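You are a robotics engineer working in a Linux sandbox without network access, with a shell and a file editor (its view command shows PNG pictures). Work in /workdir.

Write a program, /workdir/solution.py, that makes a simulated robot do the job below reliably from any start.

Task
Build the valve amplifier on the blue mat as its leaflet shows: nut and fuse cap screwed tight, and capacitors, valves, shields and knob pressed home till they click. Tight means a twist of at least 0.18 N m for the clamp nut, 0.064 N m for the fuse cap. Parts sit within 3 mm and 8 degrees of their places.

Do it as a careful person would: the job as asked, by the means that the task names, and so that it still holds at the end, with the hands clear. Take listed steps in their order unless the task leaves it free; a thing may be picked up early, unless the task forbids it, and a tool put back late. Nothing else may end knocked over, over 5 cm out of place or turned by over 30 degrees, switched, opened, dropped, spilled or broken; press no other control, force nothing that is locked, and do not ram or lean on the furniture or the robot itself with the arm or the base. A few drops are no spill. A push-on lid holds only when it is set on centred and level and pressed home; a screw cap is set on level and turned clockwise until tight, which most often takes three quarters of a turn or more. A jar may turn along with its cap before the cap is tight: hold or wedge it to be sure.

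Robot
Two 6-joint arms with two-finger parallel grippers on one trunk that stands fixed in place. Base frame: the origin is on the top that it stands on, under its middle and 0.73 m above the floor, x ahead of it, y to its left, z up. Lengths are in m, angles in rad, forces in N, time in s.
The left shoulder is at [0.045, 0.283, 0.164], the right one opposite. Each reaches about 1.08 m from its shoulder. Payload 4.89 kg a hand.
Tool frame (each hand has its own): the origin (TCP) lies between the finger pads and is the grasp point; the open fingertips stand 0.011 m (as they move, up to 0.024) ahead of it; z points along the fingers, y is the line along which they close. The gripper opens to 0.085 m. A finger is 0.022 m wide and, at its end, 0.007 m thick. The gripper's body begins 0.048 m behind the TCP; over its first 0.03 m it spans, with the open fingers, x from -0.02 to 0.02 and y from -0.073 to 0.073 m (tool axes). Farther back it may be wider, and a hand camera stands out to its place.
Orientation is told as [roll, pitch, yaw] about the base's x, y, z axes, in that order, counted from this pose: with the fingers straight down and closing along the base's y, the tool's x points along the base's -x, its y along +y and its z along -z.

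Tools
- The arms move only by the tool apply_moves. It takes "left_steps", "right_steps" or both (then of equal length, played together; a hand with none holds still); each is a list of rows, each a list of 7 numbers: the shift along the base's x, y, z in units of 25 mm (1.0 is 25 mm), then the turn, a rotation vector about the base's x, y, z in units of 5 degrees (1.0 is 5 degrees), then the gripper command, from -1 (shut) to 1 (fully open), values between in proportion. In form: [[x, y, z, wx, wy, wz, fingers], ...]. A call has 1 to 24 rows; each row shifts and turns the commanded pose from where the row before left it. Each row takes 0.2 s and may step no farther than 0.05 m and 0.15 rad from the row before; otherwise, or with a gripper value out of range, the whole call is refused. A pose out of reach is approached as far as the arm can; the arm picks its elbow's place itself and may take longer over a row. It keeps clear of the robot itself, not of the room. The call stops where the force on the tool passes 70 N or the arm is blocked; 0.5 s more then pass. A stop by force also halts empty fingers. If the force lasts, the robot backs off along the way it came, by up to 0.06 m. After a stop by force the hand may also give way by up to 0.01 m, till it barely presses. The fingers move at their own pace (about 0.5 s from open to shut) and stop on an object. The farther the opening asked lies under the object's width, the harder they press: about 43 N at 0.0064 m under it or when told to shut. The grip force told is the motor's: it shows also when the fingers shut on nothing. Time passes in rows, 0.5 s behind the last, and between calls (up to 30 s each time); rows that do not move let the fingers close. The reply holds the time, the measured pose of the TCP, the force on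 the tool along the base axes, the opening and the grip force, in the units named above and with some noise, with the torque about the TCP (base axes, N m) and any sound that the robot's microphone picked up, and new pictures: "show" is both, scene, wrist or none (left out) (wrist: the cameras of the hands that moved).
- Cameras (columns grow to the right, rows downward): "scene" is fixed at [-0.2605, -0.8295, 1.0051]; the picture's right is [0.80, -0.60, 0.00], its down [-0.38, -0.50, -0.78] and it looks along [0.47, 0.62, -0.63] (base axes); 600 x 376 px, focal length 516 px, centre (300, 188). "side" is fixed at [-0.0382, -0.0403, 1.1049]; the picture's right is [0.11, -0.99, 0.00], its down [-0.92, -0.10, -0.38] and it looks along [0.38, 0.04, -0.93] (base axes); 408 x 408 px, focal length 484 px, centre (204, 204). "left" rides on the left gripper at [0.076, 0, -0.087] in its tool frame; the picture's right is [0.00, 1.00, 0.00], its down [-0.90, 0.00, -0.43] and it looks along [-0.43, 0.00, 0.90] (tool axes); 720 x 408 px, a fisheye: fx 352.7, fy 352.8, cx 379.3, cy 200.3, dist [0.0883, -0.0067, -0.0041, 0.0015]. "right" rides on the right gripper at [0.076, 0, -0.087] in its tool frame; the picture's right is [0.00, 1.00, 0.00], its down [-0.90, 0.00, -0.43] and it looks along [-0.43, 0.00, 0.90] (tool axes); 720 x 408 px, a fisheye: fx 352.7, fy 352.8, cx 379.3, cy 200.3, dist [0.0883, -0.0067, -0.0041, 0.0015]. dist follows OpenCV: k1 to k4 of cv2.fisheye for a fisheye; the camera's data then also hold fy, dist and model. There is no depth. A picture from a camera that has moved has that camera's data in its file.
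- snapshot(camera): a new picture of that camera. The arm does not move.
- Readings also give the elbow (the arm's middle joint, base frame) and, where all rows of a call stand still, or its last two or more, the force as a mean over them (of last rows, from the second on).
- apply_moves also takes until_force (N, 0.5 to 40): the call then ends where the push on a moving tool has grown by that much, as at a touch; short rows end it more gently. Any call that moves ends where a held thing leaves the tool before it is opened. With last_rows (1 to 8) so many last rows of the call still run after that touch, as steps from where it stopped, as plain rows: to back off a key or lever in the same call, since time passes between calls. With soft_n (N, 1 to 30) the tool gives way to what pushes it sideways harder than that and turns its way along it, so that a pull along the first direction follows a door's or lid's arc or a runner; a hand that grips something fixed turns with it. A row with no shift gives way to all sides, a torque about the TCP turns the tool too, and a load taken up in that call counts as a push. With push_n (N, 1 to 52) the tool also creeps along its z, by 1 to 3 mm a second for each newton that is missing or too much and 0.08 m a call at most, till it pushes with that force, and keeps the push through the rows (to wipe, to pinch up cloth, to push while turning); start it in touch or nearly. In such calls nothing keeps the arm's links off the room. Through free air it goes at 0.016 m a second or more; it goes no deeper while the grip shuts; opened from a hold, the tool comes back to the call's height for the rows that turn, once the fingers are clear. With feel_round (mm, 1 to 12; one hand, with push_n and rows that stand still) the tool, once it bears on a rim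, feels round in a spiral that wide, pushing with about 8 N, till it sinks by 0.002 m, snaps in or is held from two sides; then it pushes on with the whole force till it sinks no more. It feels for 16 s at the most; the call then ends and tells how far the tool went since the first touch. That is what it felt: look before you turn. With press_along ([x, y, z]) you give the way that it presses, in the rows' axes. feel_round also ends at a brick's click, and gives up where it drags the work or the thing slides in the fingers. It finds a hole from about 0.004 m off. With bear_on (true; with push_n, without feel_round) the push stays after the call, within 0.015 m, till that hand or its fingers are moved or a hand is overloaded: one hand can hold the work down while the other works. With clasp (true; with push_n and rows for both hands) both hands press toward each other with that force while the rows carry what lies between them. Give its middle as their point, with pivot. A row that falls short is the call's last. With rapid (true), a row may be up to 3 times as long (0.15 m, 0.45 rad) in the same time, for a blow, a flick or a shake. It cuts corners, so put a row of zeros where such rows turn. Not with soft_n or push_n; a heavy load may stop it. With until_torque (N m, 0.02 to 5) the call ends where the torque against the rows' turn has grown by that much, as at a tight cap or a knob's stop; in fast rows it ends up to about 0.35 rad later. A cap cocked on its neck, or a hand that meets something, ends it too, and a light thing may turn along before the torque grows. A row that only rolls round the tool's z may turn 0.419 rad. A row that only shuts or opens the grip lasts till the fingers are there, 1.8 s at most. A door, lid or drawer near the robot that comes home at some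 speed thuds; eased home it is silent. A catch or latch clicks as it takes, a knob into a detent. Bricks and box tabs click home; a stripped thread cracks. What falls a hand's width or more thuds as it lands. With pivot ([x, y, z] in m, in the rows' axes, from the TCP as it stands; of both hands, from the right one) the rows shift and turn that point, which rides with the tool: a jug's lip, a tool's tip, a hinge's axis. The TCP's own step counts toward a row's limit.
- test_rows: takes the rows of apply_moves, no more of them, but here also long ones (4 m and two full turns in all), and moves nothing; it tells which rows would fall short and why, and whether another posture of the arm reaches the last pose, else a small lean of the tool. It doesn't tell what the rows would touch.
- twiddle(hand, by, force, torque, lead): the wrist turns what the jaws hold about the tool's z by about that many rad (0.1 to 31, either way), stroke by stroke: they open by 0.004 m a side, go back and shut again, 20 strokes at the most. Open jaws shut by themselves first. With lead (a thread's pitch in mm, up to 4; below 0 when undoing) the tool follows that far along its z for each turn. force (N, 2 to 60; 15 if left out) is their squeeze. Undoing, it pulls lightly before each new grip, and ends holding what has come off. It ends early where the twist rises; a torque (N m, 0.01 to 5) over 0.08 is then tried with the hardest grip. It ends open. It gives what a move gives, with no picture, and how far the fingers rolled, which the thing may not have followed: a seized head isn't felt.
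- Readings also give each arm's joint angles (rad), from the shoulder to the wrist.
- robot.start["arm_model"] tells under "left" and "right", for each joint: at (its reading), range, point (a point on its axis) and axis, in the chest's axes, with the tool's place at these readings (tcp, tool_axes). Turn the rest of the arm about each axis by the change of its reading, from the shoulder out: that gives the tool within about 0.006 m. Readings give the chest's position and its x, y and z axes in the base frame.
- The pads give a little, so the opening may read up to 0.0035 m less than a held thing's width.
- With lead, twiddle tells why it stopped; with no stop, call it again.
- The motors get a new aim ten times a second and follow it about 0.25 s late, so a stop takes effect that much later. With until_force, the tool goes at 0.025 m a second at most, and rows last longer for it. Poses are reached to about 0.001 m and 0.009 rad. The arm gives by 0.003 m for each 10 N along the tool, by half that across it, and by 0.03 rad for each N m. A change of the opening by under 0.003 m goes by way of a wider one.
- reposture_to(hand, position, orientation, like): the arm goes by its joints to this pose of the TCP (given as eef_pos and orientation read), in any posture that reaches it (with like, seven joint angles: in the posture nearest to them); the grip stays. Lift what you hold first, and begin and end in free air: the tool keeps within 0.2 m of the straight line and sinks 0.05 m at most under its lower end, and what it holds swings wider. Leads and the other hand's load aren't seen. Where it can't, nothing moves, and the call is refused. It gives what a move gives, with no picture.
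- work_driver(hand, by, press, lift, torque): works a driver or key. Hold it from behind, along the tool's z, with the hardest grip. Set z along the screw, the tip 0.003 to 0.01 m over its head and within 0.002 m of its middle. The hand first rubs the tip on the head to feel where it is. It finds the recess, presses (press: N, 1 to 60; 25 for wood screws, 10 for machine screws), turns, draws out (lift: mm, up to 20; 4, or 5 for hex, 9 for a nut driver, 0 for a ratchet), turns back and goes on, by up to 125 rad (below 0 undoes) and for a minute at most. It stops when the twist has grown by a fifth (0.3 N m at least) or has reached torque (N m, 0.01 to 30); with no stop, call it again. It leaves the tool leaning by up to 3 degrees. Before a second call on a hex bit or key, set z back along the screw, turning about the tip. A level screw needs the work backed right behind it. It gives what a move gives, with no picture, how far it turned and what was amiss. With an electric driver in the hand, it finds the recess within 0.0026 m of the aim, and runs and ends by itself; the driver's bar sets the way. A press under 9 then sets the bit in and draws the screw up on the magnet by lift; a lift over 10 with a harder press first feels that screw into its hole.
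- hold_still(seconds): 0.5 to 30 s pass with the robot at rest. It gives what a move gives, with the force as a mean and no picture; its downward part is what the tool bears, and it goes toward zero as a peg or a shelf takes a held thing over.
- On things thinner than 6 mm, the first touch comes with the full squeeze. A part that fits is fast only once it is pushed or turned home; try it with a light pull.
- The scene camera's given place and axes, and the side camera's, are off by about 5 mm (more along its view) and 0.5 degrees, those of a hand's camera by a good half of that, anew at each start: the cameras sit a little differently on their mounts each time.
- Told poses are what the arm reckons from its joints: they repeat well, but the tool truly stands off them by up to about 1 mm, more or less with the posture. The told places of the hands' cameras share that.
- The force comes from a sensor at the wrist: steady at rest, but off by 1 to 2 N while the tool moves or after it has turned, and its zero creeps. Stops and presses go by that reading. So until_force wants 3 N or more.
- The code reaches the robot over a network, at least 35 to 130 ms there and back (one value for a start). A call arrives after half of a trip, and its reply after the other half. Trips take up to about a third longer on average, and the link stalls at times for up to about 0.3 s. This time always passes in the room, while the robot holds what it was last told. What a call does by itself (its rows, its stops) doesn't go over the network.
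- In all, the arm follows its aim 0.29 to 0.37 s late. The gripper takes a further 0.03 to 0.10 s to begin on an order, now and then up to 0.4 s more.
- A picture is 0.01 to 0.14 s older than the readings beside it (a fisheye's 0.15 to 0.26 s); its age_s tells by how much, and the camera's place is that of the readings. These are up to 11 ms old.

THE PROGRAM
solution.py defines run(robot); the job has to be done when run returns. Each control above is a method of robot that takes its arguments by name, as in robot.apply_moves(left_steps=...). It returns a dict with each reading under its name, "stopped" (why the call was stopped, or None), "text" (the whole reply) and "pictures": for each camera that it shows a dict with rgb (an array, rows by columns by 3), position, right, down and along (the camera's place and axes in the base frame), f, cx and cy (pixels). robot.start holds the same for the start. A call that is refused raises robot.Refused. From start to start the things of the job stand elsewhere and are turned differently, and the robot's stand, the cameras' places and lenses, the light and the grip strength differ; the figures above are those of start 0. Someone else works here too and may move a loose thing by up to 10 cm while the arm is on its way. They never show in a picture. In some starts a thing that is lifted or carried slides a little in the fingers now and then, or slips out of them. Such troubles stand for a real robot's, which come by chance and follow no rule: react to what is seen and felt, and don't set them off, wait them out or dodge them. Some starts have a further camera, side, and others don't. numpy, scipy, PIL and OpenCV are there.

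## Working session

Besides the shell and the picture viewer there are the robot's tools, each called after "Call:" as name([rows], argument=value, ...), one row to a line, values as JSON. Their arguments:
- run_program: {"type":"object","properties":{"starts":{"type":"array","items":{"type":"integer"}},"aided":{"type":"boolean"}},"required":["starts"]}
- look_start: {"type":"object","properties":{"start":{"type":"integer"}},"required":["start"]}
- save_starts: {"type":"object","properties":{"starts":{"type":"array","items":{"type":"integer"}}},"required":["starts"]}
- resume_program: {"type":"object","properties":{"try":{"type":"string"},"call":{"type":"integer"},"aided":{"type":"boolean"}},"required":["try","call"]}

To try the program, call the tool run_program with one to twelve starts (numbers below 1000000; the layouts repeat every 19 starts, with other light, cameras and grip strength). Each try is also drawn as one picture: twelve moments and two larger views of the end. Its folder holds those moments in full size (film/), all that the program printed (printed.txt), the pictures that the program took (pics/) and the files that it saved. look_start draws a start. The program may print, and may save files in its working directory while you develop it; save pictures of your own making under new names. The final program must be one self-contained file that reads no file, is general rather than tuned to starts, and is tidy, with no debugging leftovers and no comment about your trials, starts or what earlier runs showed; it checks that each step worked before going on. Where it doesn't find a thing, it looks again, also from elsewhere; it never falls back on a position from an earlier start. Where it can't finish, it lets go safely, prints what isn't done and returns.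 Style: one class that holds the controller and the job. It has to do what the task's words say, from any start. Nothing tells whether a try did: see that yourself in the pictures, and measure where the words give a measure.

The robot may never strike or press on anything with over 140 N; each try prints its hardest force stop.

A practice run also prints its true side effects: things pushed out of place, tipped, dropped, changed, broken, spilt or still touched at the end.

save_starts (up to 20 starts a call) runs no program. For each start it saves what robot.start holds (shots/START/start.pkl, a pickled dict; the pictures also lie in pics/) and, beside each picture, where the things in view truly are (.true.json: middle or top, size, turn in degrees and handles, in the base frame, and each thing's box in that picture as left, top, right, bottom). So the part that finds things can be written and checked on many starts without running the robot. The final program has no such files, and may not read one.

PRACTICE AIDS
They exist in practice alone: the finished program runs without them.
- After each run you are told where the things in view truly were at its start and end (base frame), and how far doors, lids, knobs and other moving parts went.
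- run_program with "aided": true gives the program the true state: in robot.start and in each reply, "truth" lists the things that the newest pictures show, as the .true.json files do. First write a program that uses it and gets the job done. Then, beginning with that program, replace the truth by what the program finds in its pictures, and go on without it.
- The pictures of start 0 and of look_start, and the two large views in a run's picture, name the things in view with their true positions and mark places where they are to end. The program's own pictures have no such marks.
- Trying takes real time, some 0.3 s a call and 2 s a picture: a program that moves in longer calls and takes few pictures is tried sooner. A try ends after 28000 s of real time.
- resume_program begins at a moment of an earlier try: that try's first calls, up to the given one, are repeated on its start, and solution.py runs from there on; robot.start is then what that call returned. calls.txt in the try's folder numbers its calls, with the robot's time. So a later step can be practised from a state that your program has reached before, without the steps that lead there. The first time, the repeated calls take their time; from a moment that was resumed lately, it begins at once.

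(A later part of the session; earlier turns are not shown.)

```bash
cd /workdir; cat /tmp/bash_jobs.1000/80f12a066e79/rc 2>/dev/null; sed -E 's/[0-9]+:14\/[0-9]+s /./g' dev/fuzz.txt | head -c 5000; echo; ps aux | grep -c fuzz.py
```

```text
................................87:13/51s chassis [ 0.18 -0.01] 102
  shield [ 0.15 -0.29] l sw1.0 r0.6  v2 NOTRAVEL(right [ 0.27 -0.14  0.64  0.    0.    2.17]->[ 0.44 -0.29  0.64  0.    0.    1.57]) put(sw0.0 r0.6)
  knob [ 0.12 -0.25] l sw1.0 r0.6  v2 NOTRAVEL(right [0.27 0.24 0.17 0.   0.   1.05]->[ 0.44 -0.29  0.64  0.    0.    1.57]) NOTRAVEL(left [ 0.26 -0.01  0.22 -0.    0.11 -0.47]->[0.3  0.15 0.15 0.   0.   0.  ]) NOTRAVEL(right [0.2
 ..................103:4/152s chassis [0.18 0.07] -99
  dish [0.09 0.19] r sw1.0 r0.6  v2 NOTRAVEL(left [ 0.27  0.14  0.64  0.    0.   -2.17]->[ 0.44  0.29  0.64  0.    0.   -1.57]) put(sw0.0 r0.9)
  fuse cap [ 0.07 -0.04] NOPLAN SURVEY
 ...........................................................................
5
```

```bash
cd /workdir; wc -l dev/src/*.py; cat dev/build.sh dev/ls.sh
```

```text
   102 dev/src/05_models.py
   196 dev/src/10_geom.py
   399 dev/src/20_vision.py
   314 dev/src/30_class.py
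   392 dev/src/40_find.py
   230 dev/src/50_handle.py
   227 dev/src/60_job.py
  1902 total
#!/bin/bash
cd /workdir; cat dev/src/*.py > dev/core.py; cat dev/core.py "$@" > solution.py; python3 -c "import ast;ast.parse(open('solution.py').read())"
for d in /workdir/runs/$1*; do echo "== ${d##*/} snaps $(grep -c "HEARD.*snap" $d/log.txt) examines $(grep -c examine $d/log.txt)"; grep -E "FAIL|GONE|pop|thud|CRASH|PRESSED|left the|drift|crack|MISFIT" $d/log.txt | grep -v "MISFIT ('shield', -50" | cut -c1-170 | head -${2:-12}; done
```

```bash
cd /workdir; cat dev/src/00_head.py dev/src/10_geom.py dev/src/30_class.py
```

```text
"""Builds the valve amplifier on the blue mat, in the order of its leaflet.

Lengths are in metres and angles in radians unless a table says otherwise.
A pose is [x, y, z, roll, pitch, yaw] of a tool, as the robot tells it.
"""
import copy
import itertools
from types import SimpleNamespace as Record

import cv2
import numpy as np
from scipy.spatial import KDTree
from scipy.spatial.transform import Rotation

MM = 0.001
UP = np.array([0.0, 0.0, 1.0])
HANDS = ("right", "left")
OTHER = {"right": "left", "left": "right"}
INWARD = {"right": 1.0, "left": -1.0}
FULL_OPENING = 0.085
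PACKING = 256
LANDING_ERROR = np.array([0.0006] * 3 + [0.006] * 3)
SELF_MARGIN = 0.016
ARM_GIVE = 0.0003
MOST_LEAN = 0.92
OPEN_BENCH = 0.25
NO_RISK = 0.35
SWINGS = (0.0, 0.5, 1.0)
CAMERA_PLACE = np.array([0.076, 0.0, -0.087])
CAMERA_ALONG = np.array([-0.43, 0.0, 0.903])
MAST_FOOT = (np.zeros(3), UP, 0.049, 0.09)
MAST_PLATE = (np.array([-0.012, 0.0, 0.097]), np.eye(3), np.array([0.092, 0.025, 0.01]))
MAST_POLE = (np.array([0.0, 0.0, 0.1]), np.array([-0.2, 0.0, 0.9]), 0.02)

# The bench, measured from the middle of the blue mat.
MAT_HALF = np.array([0.16, 0.275])
MAT_TOP = 0.002
LEFT_WALL, FAR_WALL = 0.585, 0.37
BENCH_HALF = np.array([0.4, 0.56])
LEAFLET_FOOT, LEAFLET_SLOPE, LEAFLET_TOP = 0.167, 0.577, 0.27
LOOSE_TOP = 0.085



def unit(v):
    return v / (np.linalg.norm(v, axis=-1, keepdims=True) + 1e-12)


def wrap(angle):
    return (angle + np.pi) % (2 * np.pi) - np.pi


def heading(angle):
    """The level unit vector at this angle."""
    return np.stack([np.cos(angle), np.sin(angle), np.zeros_like(angle)], -1)


def yawed(angle):
    return Rotation.from_rotvec(angle * UP).as_matrix()


def tool_axes(pose):
    """The tool's axes as the columns of a matrix, for one pose or a list of them."""
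    return Rotation.from_euler("xyz", np.asarray(pose)[..., 3:]).as_matrix() * [-1.0, 1.0, -1.0]


def pose_of(place, axes):
    angles = (np.arctan2(axes[..., 2, 1], -axes[..., 2, 2]), np.arcsin(np.clip(axes[..., 2, 0], -1, 1)),
              np.arctan2(-axes[..., 1, 0], -axes[..., 0, 0]))
    return np.concatenate([place, np.stack(angles, -1)], -1)


def pose_with(point, place, yaw, pitch=0.0):
    """The pose that brings a point of the tool frame to a place in the base frame."""
    pose = np.array([0.0, 0.0, 0.0, 0.0, pitch, yaw])
    pose[:3] = place - tool_axes(pose) @ point
    return pose


def is_endwise(hold):
    return abs(hold.axis[1]) > 0.7


def width_of(hold):
    """How wide a part is between the fingers."""
    return hold.kind.height if is_endwise(hold) else 2 * hold.kind.radius


def cross_axis(hold):
    """The axis of the tool that is sure to run across a part held so."""
    return np.eye(3)[0 if is_endwise(hold) else 1]


def pose_holding(hold, target, across):
    """The pose that brings a held part to a target's pose, with the tool's cross axis near each way given."""
    frames = []
    for along, second in ((target.axis, across), (hold.axis, cross_axis(hold))):
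        third = unit(np.cross(along, second))
        frames.append(np.stack([along + 0 * third, np.cross(third, along), third], -1))
    axes = frames[0] @ frames[1].T
    return pose_of(target.foot - axes @ hold.foot, axes)


def shifted(pose, by):
    return np.concatenate([pose[:3] + by, pose[3:]])


def turned(pose, angle):
    return np.append(pose[:5], pose[5] + angle)


def rolled(pose, angles):
    """A pose turned by each of these angles about the tool's own axis, anticlockwise as seen from behind."""
    return np.array([pose_of(pose[:3], tool_axes(pose) @ yawed(-angle)) for angle in angles])


def between(start, goal, step=0.04, turn=0.14):
    """Poses in even steps from start to goal, both included."""
    way = goal - start
    count = max(np.linalg.norm(way[:3]) / step, (np.hypot(way[4], way[5]) + abs(way[3])) / turn, 1)
    return np.linspace(start, goal, int(np.ceil(count)) + 1)


def fingertip(opening):
    """How far the fingertips stand ahead of the TCP: they swing on an arc."""
    return np.sqrt(0.0571 ** 2 - (opening / 2 - 0.0049) ** 2) - 0.0328


def hand_spheres(opening):
    """The hand as spheres [x, y, z, radius] in the tool frame."""
    half, tip = opening / 2 / MM, fingertip(opening) / MM
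    knuckle, crank = np.array([half + 22, tip - 50]), np.array([57, -58 - 0.5 * half])
    spheres = [(0, 0, -64, 18), (55, 0, -112, 11), (-42, 0, -92, 17), (-42, 0, -108, 17),
               (0, 0, -122, 42), (0, 0, -160, 42)]
    for side in (-1, 1):
        for x, back in itertools.product((-11, -4, 4, 11), (0, 7, 17, 27, 37)):
            spheres += [(x, side * (half + out), tip - back, 0) for out in (0, 13 if back else 7)]
        for x in (-7, 7):
            spheres.append((x, side * (half + 11), tip - 48, 11))
            spheres += [(x, side * y, z, 12) for y, z in np.linspace(knuckle, crank, 4)]
        spheres += [(0, side * 24, -76, 19), (84, side * 8, -96, 19)]
    return np.array(spheres) * MM


def all_round(axis, count):
    """Unit vectors in even steps round an axis; the first is level."""
    return Rotation.from_rotvec(np.arange(count)[:, None] * 2 * np.pi / count * axis).apply(
        heading(np.arctan2(axis[1], axis[0]) + np.pi / 2))


def part_spheres(part):
    """Points on a part's mantle, as spheres without radius."""
    ring = all_round(part.axis, 8) * part.kind.radius
    points = part.foot + np.linspace(0, part.kind.height, 5)[:, None, None] * part.axis + ring
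    return np.pad(points.reshape(-1, 3), ((0, 0), (0, 1)))


def placed(poses, spheres):
    """The middles of spheres of the tool frame in the base frame, for each pose."""
    return poses[:, None, :3] + spheres[:, :3] @ tool_axes(poses).swapaxes(1, 2)


def lowest(poses, spheres):
    return (placed(poses, spheres)[..., 2] - spheres[:, 3]).min(1)


def box_gap(points, middle, axes, half):
    """Signed distance of points from a box."""
    q = np.abs((points - middle) @ axes) - half
    return np.linalg.norm(np.maximum(q, 0), axis=-1) + np.minimum(q.max(-1), 0)


def cylinder_gap(points, foot, axis, radius, length):
    """Signed distance of points from a cylinder with flat ends."""
    d = points - foot
    along = d @ axis
    out = np.sqrt(np.maximum((d * d).sum(-1) - along ** 2, 0)) - radius
    beyond = np.abs(along - length / 2) - length / 2
    return np.hypot(np.maximum(out, 0), np.maximum(beyond, 0)) + np.minimum(np.maximum(out, beyond), 0)


def capsule_gap(points, a, b, radius):
    """Signed distance of points from a capsule; a and b broadcast against the points."""
    way, d = b - a, points - a
    share = np.clip((d * way).sum(-1) / (way * way).sum(-1), 0, 1)
    return np.linalg.norm(d - share[..., None] * way, axis=-1) - radius


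def mast_gap(points):
    """Distance from the mast between the arms: its foot, its plate and its pole."""
    return np.minimum.reduce([cylinder_gap(points, *MAST_FOOT), box_gap(points, *MAST_PLATE),
                              capsule_gap(points, *MAST_POLE)])


def slab(thing, half, height):
    """The box (middle, axes, half size) of a flat thing that stands on its foot."""
    return thing.foot + height / 2 * thing.axes[:, 2], thing.axes, np.append(half, height / 2)


def lens_radius(angle, k):
    a2 = angle * angle
    return angle * (1 + a2 * (k[0] + a2 * (k[1] + a2 * (k[2] + a2 * k[3]))))


def project(view, points):
    """Pixels of points of the base frame in a hand camera's picture."""
    q = (points - view.place) @ view.axes
    off = np.hypot(q[..., 0], q[..., 1]) + 1e-9
    scale = lens_radius(np.minimum(np.arctan2(off, q[..., 2]), 1.5), view.dist) / off
    return q[..., :2] * scale[..., None] * view.focal + view.centre


def rays(view, pixels):
    """Unit directions in the base frame along which these pixels look."""
    m = (pixels - view.centre) / view.focal
    angles = np.linspace(0, 1.5, 300)
    angle = np.interp(np.linalg.norm(m, axis=-1), lens_radius(angles, view.dist), angles)[..., None]
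    return np.concatenate([unit(m) * np.sin(angle), np.cos(angle)], -1) @ view.axes.T


def packed(image):
    """An image in whole numbers, to save memory."""
    return np.clip(image * PACKING, -32000, 32000).astype(np.int16)


def sample(image, pixels):
    """Interpolated values of an image at an array of pixels; zero outside it."""
    flat = pixels.reshape(-1, 2).astype(np.float32)
    width = min(max(len(flat), 1), 2048)
    grid = np.zeros((len(flat) // width + 1, width, 2), np.float32)
    grid.reshape(-1, 2)[:len(flat)] = flat
    values = cv2.remap(image, grid, None, cv2.INTER_LINEAR) / np.float32(PACKING if image.dtype == np.int16 else 1)
    return values.reshape((-1,) + image.shape[2:])[:len(flat)].reshape(pixels.shape[:-1] + image.shape[2:])


def level_grid(low, high, cell, z):
    x, y = np.meshgrid(np.arange(low[0], high[0], cell), np.arange(low[1], high[1], cell), indexing="ij")
    return np.stack([x, y, np.full_like(x, z)], -1)


class AmplifierBuilder:
    """The controller of both arms, and the job."""

    def __init__(self, robot):
        self.robot = robot
        self.reading = dict(robot.start)
        self.asked = {hand: FULL_OPENING for hand in HANDS}
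        self.aimed = {hand: self.pose(hand) for hand in HANDS}
        self.trail = {hand: self.pose(hand)[None] for hand in HANDS}
        self.parked = {hand: None for hand in HANDS}
        self.mount = {hand: np.zeros(len(CAMERA_LEEWAY)) for hand in HANDS}
        self.white = {hand: np.zeros(3) for hand in HANDS}
        self.held = {hand: None for hand in HANDS}
        self.heard = ""
        self.pops, self.failures, self.parts, self.examined = [], [], [], []
        self.last_seen, self.silent_seats = {}, set()
        self.first_views, self.first_parts = [], []
        self.fuse_in_rack = True
        self.mat = self.chassis = self.rack = self.clutter = None
        self.seats = [Record(kind=KINDS[name], fixture=(name, x, y, home), fastening=fastening,
                             rim=(rim - home) * MM, done=False, misfits=0)
                      for name, fixture, fastening, rim, home in STEPS
                      for at, x, y, _ in FIXTURES if at == fixture]

    # ------------------------------------------------------------------ the arms and the room

    def pose(self, hand):
        return np.array([*self.reading[hand + "_eef_pos"], *self.reading[hand + "_orientation"]])

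    def opening(self, hand):
        return self.reading[hand + "_gripper_width"]

    def grips(self, hand):
        """Whether the part that a hand took still keeps its fingers apart."""
        return self.held[hand] is not None and self.opening(hand) > min(self.held[hand].kind.radius, 0.005)

    def arm_base(self, hand):
        return np.add(self.robot.start["arm_model"][hand]["point"][0], self.robot.start["chest position"])

    def posture(self, hand, poses):
        """The arm's links as capsules, its wrist's roll, and whether its joints allow each pose."""
        model = self.robot.start["arm_model"][hand]
        upper, fore, shoulder_out, wrist_out, wrist_link, tool_length = 0.425, 0.392, 0.138, 0.127, 0.1, 0.242
        base, axes = self.arm_base(hand), tool_axes(poses)
        along = axes[:, :, 2]
        wrist = poses[:, :3] - tool_length * along
        d = wrist - base
        distance = np.maximum(np.hypot(d[:, 0], d[:, 1]), wrist_out)
        azimuth = np.arctan2(d[:, 1], d[:, 0]) - INWARD[hand] * np.arcsin(wrist_out / distance)
        out, across = heading(azimuth), heading(azimuth + np.pi / 2)
        inward = INWARD[hand] * across
        link = unit(np.cross(along, across))
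        end = wrist - wrist_link * link - wrist_out * inward
        reach, rise = ((end - base) * out).sum(1), end[:, 2] - base[2]
        bend = np.arccos(np.clip((reach ** 2 + rise ** 2 - upper ** 2 - fore ** 2) / (2 * upper * fore), -1, 1))
        lean = np.arctan2(reach, rise) - np.arctan2(fore * np.sin(bend), upper + fore * np.cos(bend))
        roll = np.arctan2(-(axes[:, :, 1] * link).sum(1), -(axes[:, :, 0] * link).sum(1))
        allowed = (distance > wrist_out + 0.04) & (bend > 0.4) & (np.abs((along * across).sum(1)) < 0.93)
        for angle, joint in ((lean, 1), (bend, 3), (roll, 6)):
            allowed &= (angle > model["range"][joint][0] + 0.08) & (angle < model["range"][joint][1] - 0.08)
        elbow = base + upper * (np.sin(lean)[:, None] * out + np.cos(lean)[:, None] * UP)
        hub = np.broadcast_to(base, elbow.shape)
        links = [(hub - 0.16 * UP, hub + 0.02 * UP, 0.07),
                 (hub, hub + 0.158 * inward, 0.063),
                 (hub + shoulder_out * inward, elbow + shoulder_out * inward, 0.053),
                 (elbow + 0.02 * inward, elbow + 0.15 * inward, 0.062),
                 (elbow, end, 0.045),
                 (end - 0.015 * inward, end + wrist_out * inward, 0.043),
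                 (wrist - 0.12 * link, wrist, 0.043),
                 (wrist - 0.02 * along, wrist + 0.06 * along, 0.043)]
        return Record(links=links, azimuth=azimuth, bend=bend, roll=roll, allowed=allowed)

    def room_gap(self, points):
        """Distance from the walls and from the leaflets that lean behind the mats."""
        if self.mat is None:
            return np.ones(points.shape[:-1])
        x, y, z = np.moveaxis((points - self.mat.foot) @ self.mat.axes, -1, 0)
        leaflet = np.maximum((LEAFLET_FOOT + LEAFLET_SLOPE * z - x) / np.hypot(1, LEAFLET_SLOPE), z - LEAFLET_TOP)
        return np.minimum.reduce([LEFT_WALL - y, FAR_WALL - x, leaflet])

    def body_clearance(self, hand, poses, spheres, idle_pose=None):
        """For each pose, the least gap of arm and hand from the room and from the robot itself."""
        poses = np.atleast_2d(poses)
        posture = self.posture(hand, poses)
        points = [placed(poses, spheres)]
        radii = [spheres[:, 3]]
        for a, b, radius in posture.links[:1:-1]:
            count = int(np.linalg.norm(b[0] - a[0]) / 0.05) + 2
            points.append(np.linspace(a, b, count, axis=1))
            radii.append(np.full(count, radius))
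        near_hand, near_wrist = (sum(len(r) for r in radii[:count]) for count in (3, 4))
        points, radii = np.concatenate(points, 1), np.concatenate(radii)
        idle_pose = self.pose(OTHER[hand]) if idle_pose is None else idle_pose
        gaps = [self.room_gap(points), mast_gap(points)]
        gaps += [capsule_gap(points, *link) - SELF_MARGIN for link in self.posture(OTHER[hand], idle_pose[None]).links]
        gaps.append(capsule_gap(points, idle_pose[:3] - 0.04 * tool_axes(idle_pose)[:, 2],
                                idle_pose[:3] - 0.11 * tool_axes(idle_pose)[:, 2], 0.1))
        gap = np.minimum.reduce(gaps)
        for (a, b, radius), count in zip(posture.links, [near_wrist] * 3 + [near_hand] * 2):
            own = capsule_gap(points[:, :count], a[:, None], b[:, None], radius + SELF_MARGIN)
            gap[:, :count] = np.minimum(gap[:, :count], own)
        gap[:, len(spheres):] = np.minimum(gap[:, len(spheres):], points[:, len(spheres):, 2] - LOOSE_TOP)
        return np.where(posture.allowed, (gap - radii).min(1), -1.0)

    def known(self):
        """The loose parts, and all that is on the chassis."""
        return self.parts + [mounted(self.chassis, fixture) for fixture in self.chassis.fixtures]

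    def things_gap(self, points, but=None):
        """Distance from the mast, the rack, the chassis with all that is on it, and every loose part but one."""
        gap = np.minimum(mast_gap(points), 0.1)
        if self.chassis is None:
            return gap
        for box in (slab(self.rack, RACK_HALF, RACK_TOP), slab(self.chassis, CHASSIS_HALF, PLATE_TOP)):
            gap = np.minimum(gap, box_gap(points, *box))
        low, high = points.reshape(-1, 3).min(0, initial=9) - 0.1, points.reshape(-1, 3).max(0, initial=-9) + 0.1
        for part in self.known():
            if part is not but and (low < middle_of(part)).all() and (middle_of(part) < high).all():
                gap = np.minimum(gap, part_gap(points, part))
        return gap

    def hand_clearance(self, poses, spheres, but=None, floor=-1.0):
        """For each pose, the least gap of the hand from the things on the bench and from a floor."""
        poses = np.atleast_2d(poses)
        points = placed(poses, spheres)
        return (np.minimum(self.things_gap(points, but), points[..., 2] - floor) - spheres[:, 3]).min(1)

    def loaded_spheres(self, hand):
        """The hand as it is now, with what it holds."""
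        spheres = hand_spheres(self.opening(hand))
        more = part_spheres(self.held[hand]) if self.held[hand] else hand_spheres(self.asked[hand])
        return np.concatenate([spheres, more])

    # ------------------------------------------------------------------ moving

    def note(self, reply):
        """Keeps a reply's readings and sounds; tells why the call stopped or fell short, if it did."""
        carriers = list(filter(self.grips, HANDS))
        self.reading.update(reply)
        self.last_seen.update({self.held[hand].kind.name: self.pose(hand)[:3] for hand in carriers})
        sounds = str(reply.get("heard") or "")
        self.heard += sounds
        if "pop" in sounds:
            self.pops.append(min((self.pose(hand)[:3] for hand in HANDS), key=lambda place: place[2]))
        return reply["stopped"] or next((reply[key] for key in reply if "out of reach" in key), None)

    def rows(self, hand, poses):
        """The rows that lead through these poses, the first of which is where the hand stands."""
        turns = Rotation.from_euler("xyz", poses[:, 3:])
        grip = np.full(len(poses) - 1, np.clip(2 * self.asked[hand] / FULL_OPENING - 1, -1, 1))
        return np.column_stack([np.diff(poses[:, :3], axis=0) / 0.025,
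                                (turns[1:] * turns[:-1].inv()).as_rotvec(degrees=True) / 5, grip]).tolist()

    def follow(self, hand, poses, **options):
        """Moves through these poses, and keeps track of the pose that the arm aims at."""
        rows = self.rows(hand, poses)
        self.parked[hand] = None
        for first in range(0, len(rows), 24):
            stopped = self.note(self.robot.apply_moves(**{hand + "_steps": rows[first:first + 24]}, **options))
            if stopped or "push_n" in options:
                self.aimed[hand] = self.pose(hand)
                return stopped
        self.aimed[hand] = self.pose(hand) + np.clip(wrap(poses[-1] - self.pose(hand)), -LANDING_ERROR, LANDING_ERROR)
        return None

    def glide(self, hand, goal, step=0.03, **options):
        """Moves in a straight line; tells why it was stopped, if it was."""
        start = self.aimed[hand]
        goal = np.append(goal[:5], start[5] + wrap(goal[5] - start[5]))
        return None if np.abs(goal - start).max() < 1e-5 else self.follow(hand, between(start, goal, step), **options)

    def stay(self, hand, rows=1, **options):
        return self.follow(hand, np.tile(self.aimed[hand], (rows + 1, 1)), **options)

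    def set_opening(self, hand, opening):
        self.asked[hand] = opening
        self.stay(hand)

    def route(self, hand, goal):
        """A clear way to a pose, above all loose things; None if there is none."""
        start, spheres = self.aimed[hand], self.loaded_spheres(hand)
        ends = self.posture(hand, np.array([start, goal]))
        turn = np.diff(ends.azimuth + ends.roll)[0]
        end = np.append(goal[:5], start[5] + turn + wrap(goal[5] - start[5] - turn))
        hubs = [None, (start[:2] + end[:2]) / 2]
        hubs += [(x, -INWARD[hand] * y) for x, y in ((0.33, 0.1), (0.3, -0.05), (0.42, 0.27), (0.4, -0.2))]
        for hub, height in itertools.product(hubs, (None, 0.0, 0.16, 0.22, 0.3, 0.4, max(start[2], end[2]))):
            stops = [start, end]
            if height is not None:
                level = max(height, min(start[2], end[2]))
                stops[1:1] = [shifted(pose, (level - pose[2]) * UP) for pose in stops]
            if hub is not None:
                half = len(stops) // 2
                via = shifted(np.append(hub, (stops[half - 1][2:] + stops[half][2:]) / 2), 0.05 * UP)
                stops.insert(half, turned(via, self.posture(hand, via[None]).azimuth[0] - ends.azimuth.mean()))
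            legs = [between(a, b)[1:] for a, b in zip(stops, stops[1:]) if np.abs(b - a).max() > 1e-6]
            poses = np.concatenate([[start]] + (legs or [[end]]))
            posture = self.posture(hand, poses)
            if not posture.allowed[1:].all() or np.abs(np.diff(posture.roll)).max() > 1:
                continue
            fine = np.concatenate([poses[:1], (poses[1:] + poses[:-1]) / 2, poses[1:]])
            gaps = (self.body_clearance(hand, fine, spheres), self.hand_clearance(fine, spheres, floor=LOOSE_TOP))
            if all(gap.min() > min(0.02, gap[0] - 0.002, max(gap[-1] - 0.002, 0.003)) for gap in gaps):
                return poses
        return None

    def way_back(self, hand):
        """The poses by which a hand came from the open bench to where it is, the last first."""
        here, trail = self.aimed[hand], self.trail[hand]
        nearest = np.linalg.norm(wrap(trail - here) * [1, 1, 1, 0.2, 0.2, 0.2], axis=1).argmin()
        way = np.vstack([between(here, here + wrap(trail[nearest] - here)), trail[nearest + 1:]])
        return way[:np.append(way[:-1, 0] > OPEN_BENCH, True).argmax() + 1]

    def travel(self, hand, goal):
        """Goes to a pose by a clear way, backing out from beside the mast if need be; tells whether it got there."""
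        poses = self.route(hand, goal)
        if poses is None and self.aimed[hand][0] < OPEN_BENCH:
            self.follow(hand, self.way_back(hand))
            poses = self.route(hand, goal)
        if poses is None:
            return False
        self.trail[hand] = np.vstack([poses[:0:-1], self.way_back(hand)])
        return not self.follow(hand, poses) and np.linalg.norm(self.pose(hand)[:3] - goal[:3]) < 0.01

    def park_pose(self, hand, swing):
        """High over the bench, the upper arm upright and swung inward by this angle."""
        azimuth = INWARD[hand] * swing
        across = azimuth + INWARD[hand] * np.pi / 2
        place = self.arm_base(hand) + 0.38 * heading(azimuth) + 0.127 * heading(across) + 0.48 * UP
        return np.array([*place, 0.0, 0.0, across])

    def park(self, hand, swing=0.0):
        if self.parked[hand] != swing and self.travel(hand, self.park_pose(hand, swing)):
            self.parked[hand] = swing
        return self.parked[hand] == swing

    def make_room(self, hand, swing=0.0):
        """Parks the other arm, so that this one can work; draws this one back first if it is in the way."""
        if self.park(OTHER[hand], swing):
            return True
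        drawn_back = shifted(np.array([0.3, -INWARD[hand] * 0.15, *self.aimed[hand][2:5], 0.0]), 0.02 * UP)
        return self.travel(hand, drawn_back) and self.park(OTHER[hand], swing)

    # ------------------------------------------------------------------ looking

    def snap(self, hand):
        """A new picture of a hand's camera, once the arm is at rest."""
        self.note(self.robot.hold_still(seconds=0.7))
        picture = self.robot.snapshot(camera=hand)["pictures"][hand]
        view = Record(hand=hand, pose=self.pose(hand), opening=self.opening(hand), rgb=picture["rgb"],
                      idle_pose=self.pose(OTHER[hand]),
                      load=[carried(hold, self.pose(holder)) for holder, hold in self.held.items() if hold],
                      told_place=np.array(picture["position"]),
                      told_axes=np.column_stack([picture["right"], picture["down"], picture["along"]]),
                      told_focal=np.array([picture["f"], picture["fy"]]), told_dist=np.array(picture["dist"]),
                      told_centre=np.array([picture["cx"], picture["cy"]]))
        self.prepare(view)
        return view

    def prepare(self, view):
        view.sway, view.white = np.zeros(6), self.white[view.hand]
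        self.aim(view)
        develop(view)
        self.shade([view])

    def aim(self, view):
        """Corrects a view's camera by what is known of how it sits on its mount."""
        mount = self.mount[view.hand]
        view.place = view.told_place + view.told_axes @ (mount[:3] + view.sway[:3])
        view.axes = view.told_axes @ Rotation.from_rotvec(mount[3:6] + view.sway[3:]).as_matrix()
        view.centre = view.told_centre + mount[6:8]
        view.focal = view.told_focal * (1 + mount[8])
        view.dist = view.told_dist + [mount[9], 0, 0, 0]

    def shade(self, views, parts=()):
        """Works out how far each view reaches before the robot, the chassis or one of these parts is in the way."""
        for view in views:
            rows, columns = view.rgb.shape[:2]
            ways = rays(view, np.stack(np.meshgrid(np.arange(0, columns + 1, 4), np.arange(0, rows + 1, 4)), -1))
            place, axes, half, tip = view.pose[:3], tool_axes(view.pose), view.opening / 2, fingertip(view.opening)
            boxes = [MAST_PLATE]
            for side in (-1, 1):
                boxes += [(place + axes @ [0, side * (half + 0.006), tip - 0.02], axes, [0.011, 0.006, 0.02]),
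                          (place + axes @ [0, side * (half + 0.018), tip - 0.07], axes, [0.02, 0.02, 0.035])]
            if self.chassis is not None:
                boxes += [slab(self.chassis, CHASSIS_HALF - 0.002, PLATE_TOP - 0.002),
                          slab(self.rack, RACK_HALF - 0.002, RACK_TOP - 0.002)]
            capsules = [MAST_POLE]
            for hand, pose in ((view.hand, view.pose), (OTHER[view.hand], view.idle_pose)):
                capsules += [(a[0], b[0], radius) for a, b, radius in self.posture(hand, pose[None]).links[:3]]
            cylinders = [(a - radius * unit(b - a), unit(b - a), radius, np.linalg.norm(b - a) + 1.7 * radius)
                         for a, b, radius in capsules]
            cylinders += [MAST_FOOT] + [cylinder_of(part) for part in [*parts, *view.load]]
            ranges = [box_range(view.place, ways, *box) for box in boxes]
            ranges += [cylinder_range(view.place, ways, *cylinder) for cylinder in cylinders]
            view.depth = cv2.erode(np.minimum.reduce(ranges).astype(np.float32), np.ones((2, 2)))

    def look_at(self, hand, target, yaw, distance, leeway=0.8):
        """A list with one picture of a place from about this direction; empty if the hand cannot get there."""
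        options = itertools.product(np.linspace(-leeway, leeway, 9), (0.0, -0.25, -0.5, 0.2), (1.0, 1.2, 1.45))
        options = sorted(options, key=lambda o: abs(o[0]) + 1.5 * abs(o[1]) + 3 * o[2])
        poses = np.array([pose_with(CAMERA_PLACE + distance * farther * CAMERA_ALONG, target, yaw + turn, pitch)
                          for turn, pitch, farther in options])
        if not self.held[hand]:
            self.asked[hand] = FULL_OPENING
        spheres = self.loaded_spheres(hand)
        clear = self.body_clearance(hand, poses, spheres) > 0.02
        clear &= self.hand_clearance(poses, spheres, floor=LOOSE_TOP - 0.008) > 0.012
        for pose in poses[clear][:28:4]:
            if self.travel(hand, pose):
                return [self.snap(hand)]
        return []
```

```bash
cd /workdir; cat dev/src/50_handle.py
```

```text
    # ------------------------------------------------------------------ taking and setting down

    def plan(self, hand, hold, target, margin, but=None, rise=0.0, worst=9.0):
        """The least risky way for a hand to have a part at a target's pose, with the fingers this much wider.

        It comes from a hover pose above all loose things, by way of a standoff back along the tool.
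        Gives None if no way is less risky than the worst.
        """
        across = all_round(target.axis, 36)
        poses = pose_holding(hold, target, across[np.abs(across[:, 2]) < 0.55])
        opening = min(width_of(hold) + margin, FULL_OPENING)
        spheres, load = hand_spheres(opening), part_spheres(hold)
        over_ground = lowest(poses, hand_spheres(width_of(hold))) - part_spheres(target)[:, 2].min()
        poses = poses[(tool_axes(poses)[:, 2, 2] < -0.3) & (over_ground > 0.0005) & self.posture(hand, poses).allowed
                      & ((self.room_gap(placed(poses, spheres)) - spheres[:, 3]).min(1) > 0.006)
                      & (self.hand_clearance(poses, spheres, but) > max(0.0012, 0.004 / worst))]
        if not len(poses):
            return None
        back = max(fingertip(opening) - load[:, 2].min() + 0.04, rise)
        standoffs = poses - np.pad(back * tool_axes(poses)[:, :, 2], ((0, 0), (0, 3)))
        hovers = standoffs.copy()
        hovers[:, 2] += np.maximum(LOOSE_TOP + 0.015 - lowest(standoffs, np.concatenate([spheres, load])), 0)
        ways = np.concatenate([np.linspace(poses, standoffs, 6), np.linspace(hovers, standoffs, 3, False)])
        room = self.hand_clearance(ways.reshape(-1, 6), spheres, but).reshape(len(ways), -1).min(0)
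        clutter = (self.clutter.query(placed(poses, spheres), distance_upper_bound=0.06)[0] - spheres[:, 3]).min(1)
        posture = self.posture(hand, hovers)
        risks = (np.where(room > 0.0012, 0.004 / np.clip(room, 0.001, 0.016), 99)
                 + 0.6 * np.clip(1 - clutter / 0.015, 0, 1) + 1.5 * np.abs(tool_axes(poses)[:, 2, 1])
                 + 0.02 * posture.roll ** 2 + np.maximum(0.8 - posture.bend, 0))
        for failed in self.failures:
            unlike = (wrap(poses - failed.pose) / [0.03, 0.03, 0.03, 0.4, 0.4, 0.6]) ** 2
            risks += (1.0 if failed.hand == hand else 0.3) * np.exp(-unlike.sum(1))
        best = None
        for k, swing in sorted(itertools.product(range(len(poses)), SWINGS), key=lambda o: risks[o[0]] + 0.2 * o[1]):
            if risks[k] + 0.2 * swing + 0.11 > worst:
                break
            gap = self.body_clearance(hand, ways[::2, k], spheres, self.park_pose(OTHER[hand], swing)).min()
            risk = risks[k] + 0.2 * swing + (0.008 / np.clip(gap, 0.001, 0.025)) ** 2
            if gap > 0.006 and risk < worst:
                worst = risk
                best = Record(hand=hand, hold=hold, pose=poses[k], standoff=standoffs[k], hover=hovers[k],
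                              across=tool_axes(poses[k]) @ cross_axis(hold), opening=opening, swing=swing, risk=risk)
        return best

    def stack_top(self, seat):
        """How far the things on a seat's axis reach above the foot of its part."""
        stack = [mounted(self.chassis, other) for other in self.chassis.fixtures if other[1:3] == seat.fixture[1:3]]
        return max(other.foot[2] + other.kind.height for other in stack) - self.place_of(seat).foot[2]

    def plan_fitting(self, hand, hold, seat):
        return self.plan(hand, hold, self.place_of(seat), 0.01, rise=self.stack_top(seat) + 0.03)

    def plan_grasp(self, part, seat=None, worst=12.0):
        """The best hand, hold and way to take a part; None if there is none.

        The plan is direct if the part can go from that hold straight to the seat. The worst risk
        is that of a detour by way of the bench, so with no risk allowed only a direct plan will do.
        """
        straight, options, onward = side_hold(part.kind), [], []
        upright = part.axis[2] > np.cos(0.15 if part.kind.name == "fuse" else 0.045)
        for hand in HANDS:
            fitting = seat and self.plan_fitting(hand, straight, seat)
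            if fitting:
                onward.append(fitting.risk)
                options += [(fitting.risk, straight, hand)] if upright else []
        detour = 0.8 + min(onward, default=0.0)
        options += [(detour + cost, hold, hand) for cost, hold in detour_holds(part) for hand in HANDS]
        best, least = None, worst + detour
        for (cost, hold, hand), (margin, tightness) in itertools.product(options, ((0.014, 0.0), (0.006, 0.5))):
            cost += tightness + 0.1 * (self.parked[hand] is not None)
            plan = self.plan(hand, hold, part, margin, part, worst=least - cost) if cost + NO_RISK < least else None
            if plan:
                best, least = plan, plan.risk + cost
                best.direct, best.trouble = hold is straight, least - detour
        return best

    def approach(self, plan):
        """Brings a hand to a plan's standoff; tells whether it got there."""
        if self.make_room(plan.hand, plan.swing) and self.travel(plan.hand, plan.hover):
            if not self.glide(plan.hand, plan.standoff, 0.005, until_force=5):
                return True
            self.glide(plan.hand, plan.hover)
        self.failures.append(plan)
        return False

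    def withdraw(self, plan):
        """Draws a hand back along the tool, and lifts it above the loose things."""
        self.glide(plan.hand, shifted(self.aimed[plan.hand], (plan.standoff - plan.pose)[:3]), 0.012)
        self.glide(plan.hand, shifted(self.aimed[plan.hand], (plan.hover - plan.standoff)[:3]))

    def still_holds(self, hand):
        """Whether a hand has its part; forgets a part that is gone."""
        if not self.grips(hand):
            self.held[hand] = None
        return self.held[hand] is not None

    def pick_up(self, part, plan):
        """Looks closely at a part and lifts it; tells whether it did."""
        if not self.make_room(plan.hand, plan.swing):
            self.failures.append(plan)
            return False
        hand, roll, axis = plan.hand, self.posture(plan.hand, plan.pose[None]).roll[0], part.axis
        views = self.look_at(hand, middle_of(part), plan.pose[5] + np.copysign(1.6, roll), 0.2)
        self.set_opening(hand, plan.opening)
        if not self.approach(plan):
            return False
        there = self.locate(views + [self.snap(hand)], part)
        self.fuse_in_rack &= there or part.kind.name != "fuse"
        pose, back = pose_holding(plan.hold, part, plan.across), (plan.standoff - plan.pose)[:3]
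        room = self.hand_clearance(np.linspace(pose, shifted(pose, back), 6), hand_spheres(plan.opening), part).min()
        if not there or part.axis @ axis < (0.999 if plan.direct else 0.98) or room < 0.0005:
            self.glide(hand, plan.hover)
            return False
        self.glide(hand, shifted(pose, back + 0.025 * tool_axes(pose)[:, 2]), 0.012)
        if not self.glide(hand, pose, 0.004, until_force=4) or np.linalg.norm((self.pose(hand) - pose)[:3]) < 0.002:
            self.grip(hand, part, plan)
        self.withdraw(plan)
        if not self.still_holds(hand):
            self.failures.append(plan)
        return self.still_holds(hand)

    def grip(self, hand, part, plan):
        """Shuts the fingers on a part, and opens them again if what they meet has not its width."""
        self.set_opening(hand, 0.0)
        self.fuse_in_rack &= part.kind.name != "fuse"
        self.forget(part)
        if abs(self.opening(hand) - width_of(plan.hold)) < 0.0035:
            self.held[hand] = gripped(part, self.pose(hand))
        else:
            self.set_opening(hand, max(plan.opening, self.opening(hand) + 0.006))

    def free_poses(self, kind, axes, near):
        """Poses with one of these axes in which a part would rest level, free and in easy reach; the best first."""
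        places = self.on_ground(level_grid((0.15, -0.33), (0.5, 0.46), 0.02, 0.0)).reshape(-1, 3)
        options = []
        for axis in axes:
            part = Record(kind=kind, foot=resting_foot(kind, np.zeros(3), axis), axis=axis)
            spread = part_spheres(part)[:, :3] * [1, 1, 0]
            under = self.on_ground(places[:, None] + spread + 0.008 * unit(spread))
            room = np.minimum.reduce([self.things_gap(under + 0.01 * UP), self.room_gap(under),
                                      self.clutter.query(under)[0] + 0.015,
                                      (under - self.mat.foot) @ self.mat.axes[:, 1] + MAT_HALF[1] + 0.01]
                                     + [level_distance(under, self.arm_base(hand)) - 0.2 for hand in HANDS]).min(1)
            merit = 6 * np.minimum(room, 0.05) - level_distance(places, near)
            usable = (np.ptp(under[..., 2], axis=1) == 0) & (places[:, 2] < 0.005) & (room > 0.008)
            options += [(value, moved(part, place)) for value, place in zip(merit[usable], places[usable])]
        return [part for _, part in sorted(options, key=lambda option: -option[0])]

    def plan_rest(self, hand):
        """A way to set the held part on a free place where it can be taken better, and its pose there.

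        It is stood up if that can be done, else laid down, else stood on its head.
        """
        hold, near = self.held[hand], (2 * self.pose(hand)[:3] + self.chassis.foot) / 3
        standing, lying, inverted = (self.free_poses(hold.kind, leaning([tilt], 8), near)[:count:3]
                                     for tilt, count in ((0, 150), (90, 300), (180, 150)))
        for parts, worst, worst_regrasp in ((standing, 0.9, NO_RISK), (standing, 2.5, NO_RISK), (standing, 2.5, None),
                                            (lying, 0.9, 1.8), (lying, 2.5, 2.7), (lying, 4.0, None),
                                            (inverted, 2.5, None)):
            seat = self.next_seat(hold.kind) if parts is standing else None
            for part in parts:
                plan = self.plan(hand, hold, part, 0.014, worst=worst)
                if plan and (worst_regrasp is None or self.plan_grasp(part, seat, worst=worst_regrasp)):
                    return plan, part
        return None, None

    def set_down(self, hand):
        """Sets the held part down on a free place; gives the part as it rests there, if that is known."""
        for _ in range(4):
            plan, part = self.plan_rest(hand) if self.still_holds(hand) else (None, None)
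            if plan is None:
                break
            if not self.approach(plan):
                continue
            if not self.glide(hand, shifted(plan.pose, 0.008 * UP), 0.004, until_force=4):
                self.glide(hand, shifted(plan.pose, -0.008 * UP), 0.001, until_force=3)
            if self.still_holds(hand) and np.linalg.norm((self.pose(hand) - plan.pose)[:3]) < 0.016:
                self.parts.append(part)
                self.let_go(plan)
                return part
            self.failures += [plan] * 3
            self.withdraw(plan)
        if self.still_holds(hand):
            self.lower_and_open(hand)
        return None

    def lower_and_open(self, hand):
        """Lowers a part over a free place, whichever way it is held, and lets go when it touches."""
        for part in self.free_poses(self.held[hand].kind, [UP], self.pose(hand)[:3])[:30:3]:
            above = np.append(part.foot + 0.17 * UP, self.aimed[hand][3:])
            if self.still_holds(hand) and self.make_room(hand) and self.travel(hand, above):
                self.glide(hand, shifted(above, -0.16 * UP), 0.003, until_force=3)
                self.held[hand] = None
                self.set_opening(hand, self.opening(hand) + 0.014)
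                self.glide(hand, above, 0.012)
                return

    def let_go(self, plan):
        self.held[plan.hand] = None
        self.set_opening(plan.hand, plan.opening)
        self.withdraw(plan)

    def move_aside(self, part):
        """Moves a part to a free place; tells whether it did."""
        plan = self.plan_grasp(part)
        return plan is not None and self.pick_up(part, plan) and self.set_down(plan.hand) is not None

    def clear_around(self, part):
        """If it is its neighbours that keep a part from being taken, moves one away; tells whether it did."""
        gaps = [(part_gap(part_spheres(other)[:, :3], part).min(), other) for other in self.parts if other is not part]
        cleared = copy.copy(self)
        cleared.parts = [other for gap, other in gaps if gap > 0.05]
        return cleared.plan_grasp(part) is not None and any(
            gap <= 0.05 and self.move_aside(other) for gap, other in sorted(gaps, key=lambda pair: pair[0]))

    def fetch(self, part, seat):
        """Takes a part, by way of the bench until it can go to its seat; gives the hand that has it, or None."""
        for _ in range(8):
            if not self.is_known(part) or any(self.held.values()):
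                break
            plan = self.plan_grasp(part, seat)
            if plan is None:
                if not self.clear_around(part):
                    break
            elif self.pick_up(part, plan):
                if plan.direct:
                    return plan.hand
                part = self.set_down(plan.hand)
        return None
```

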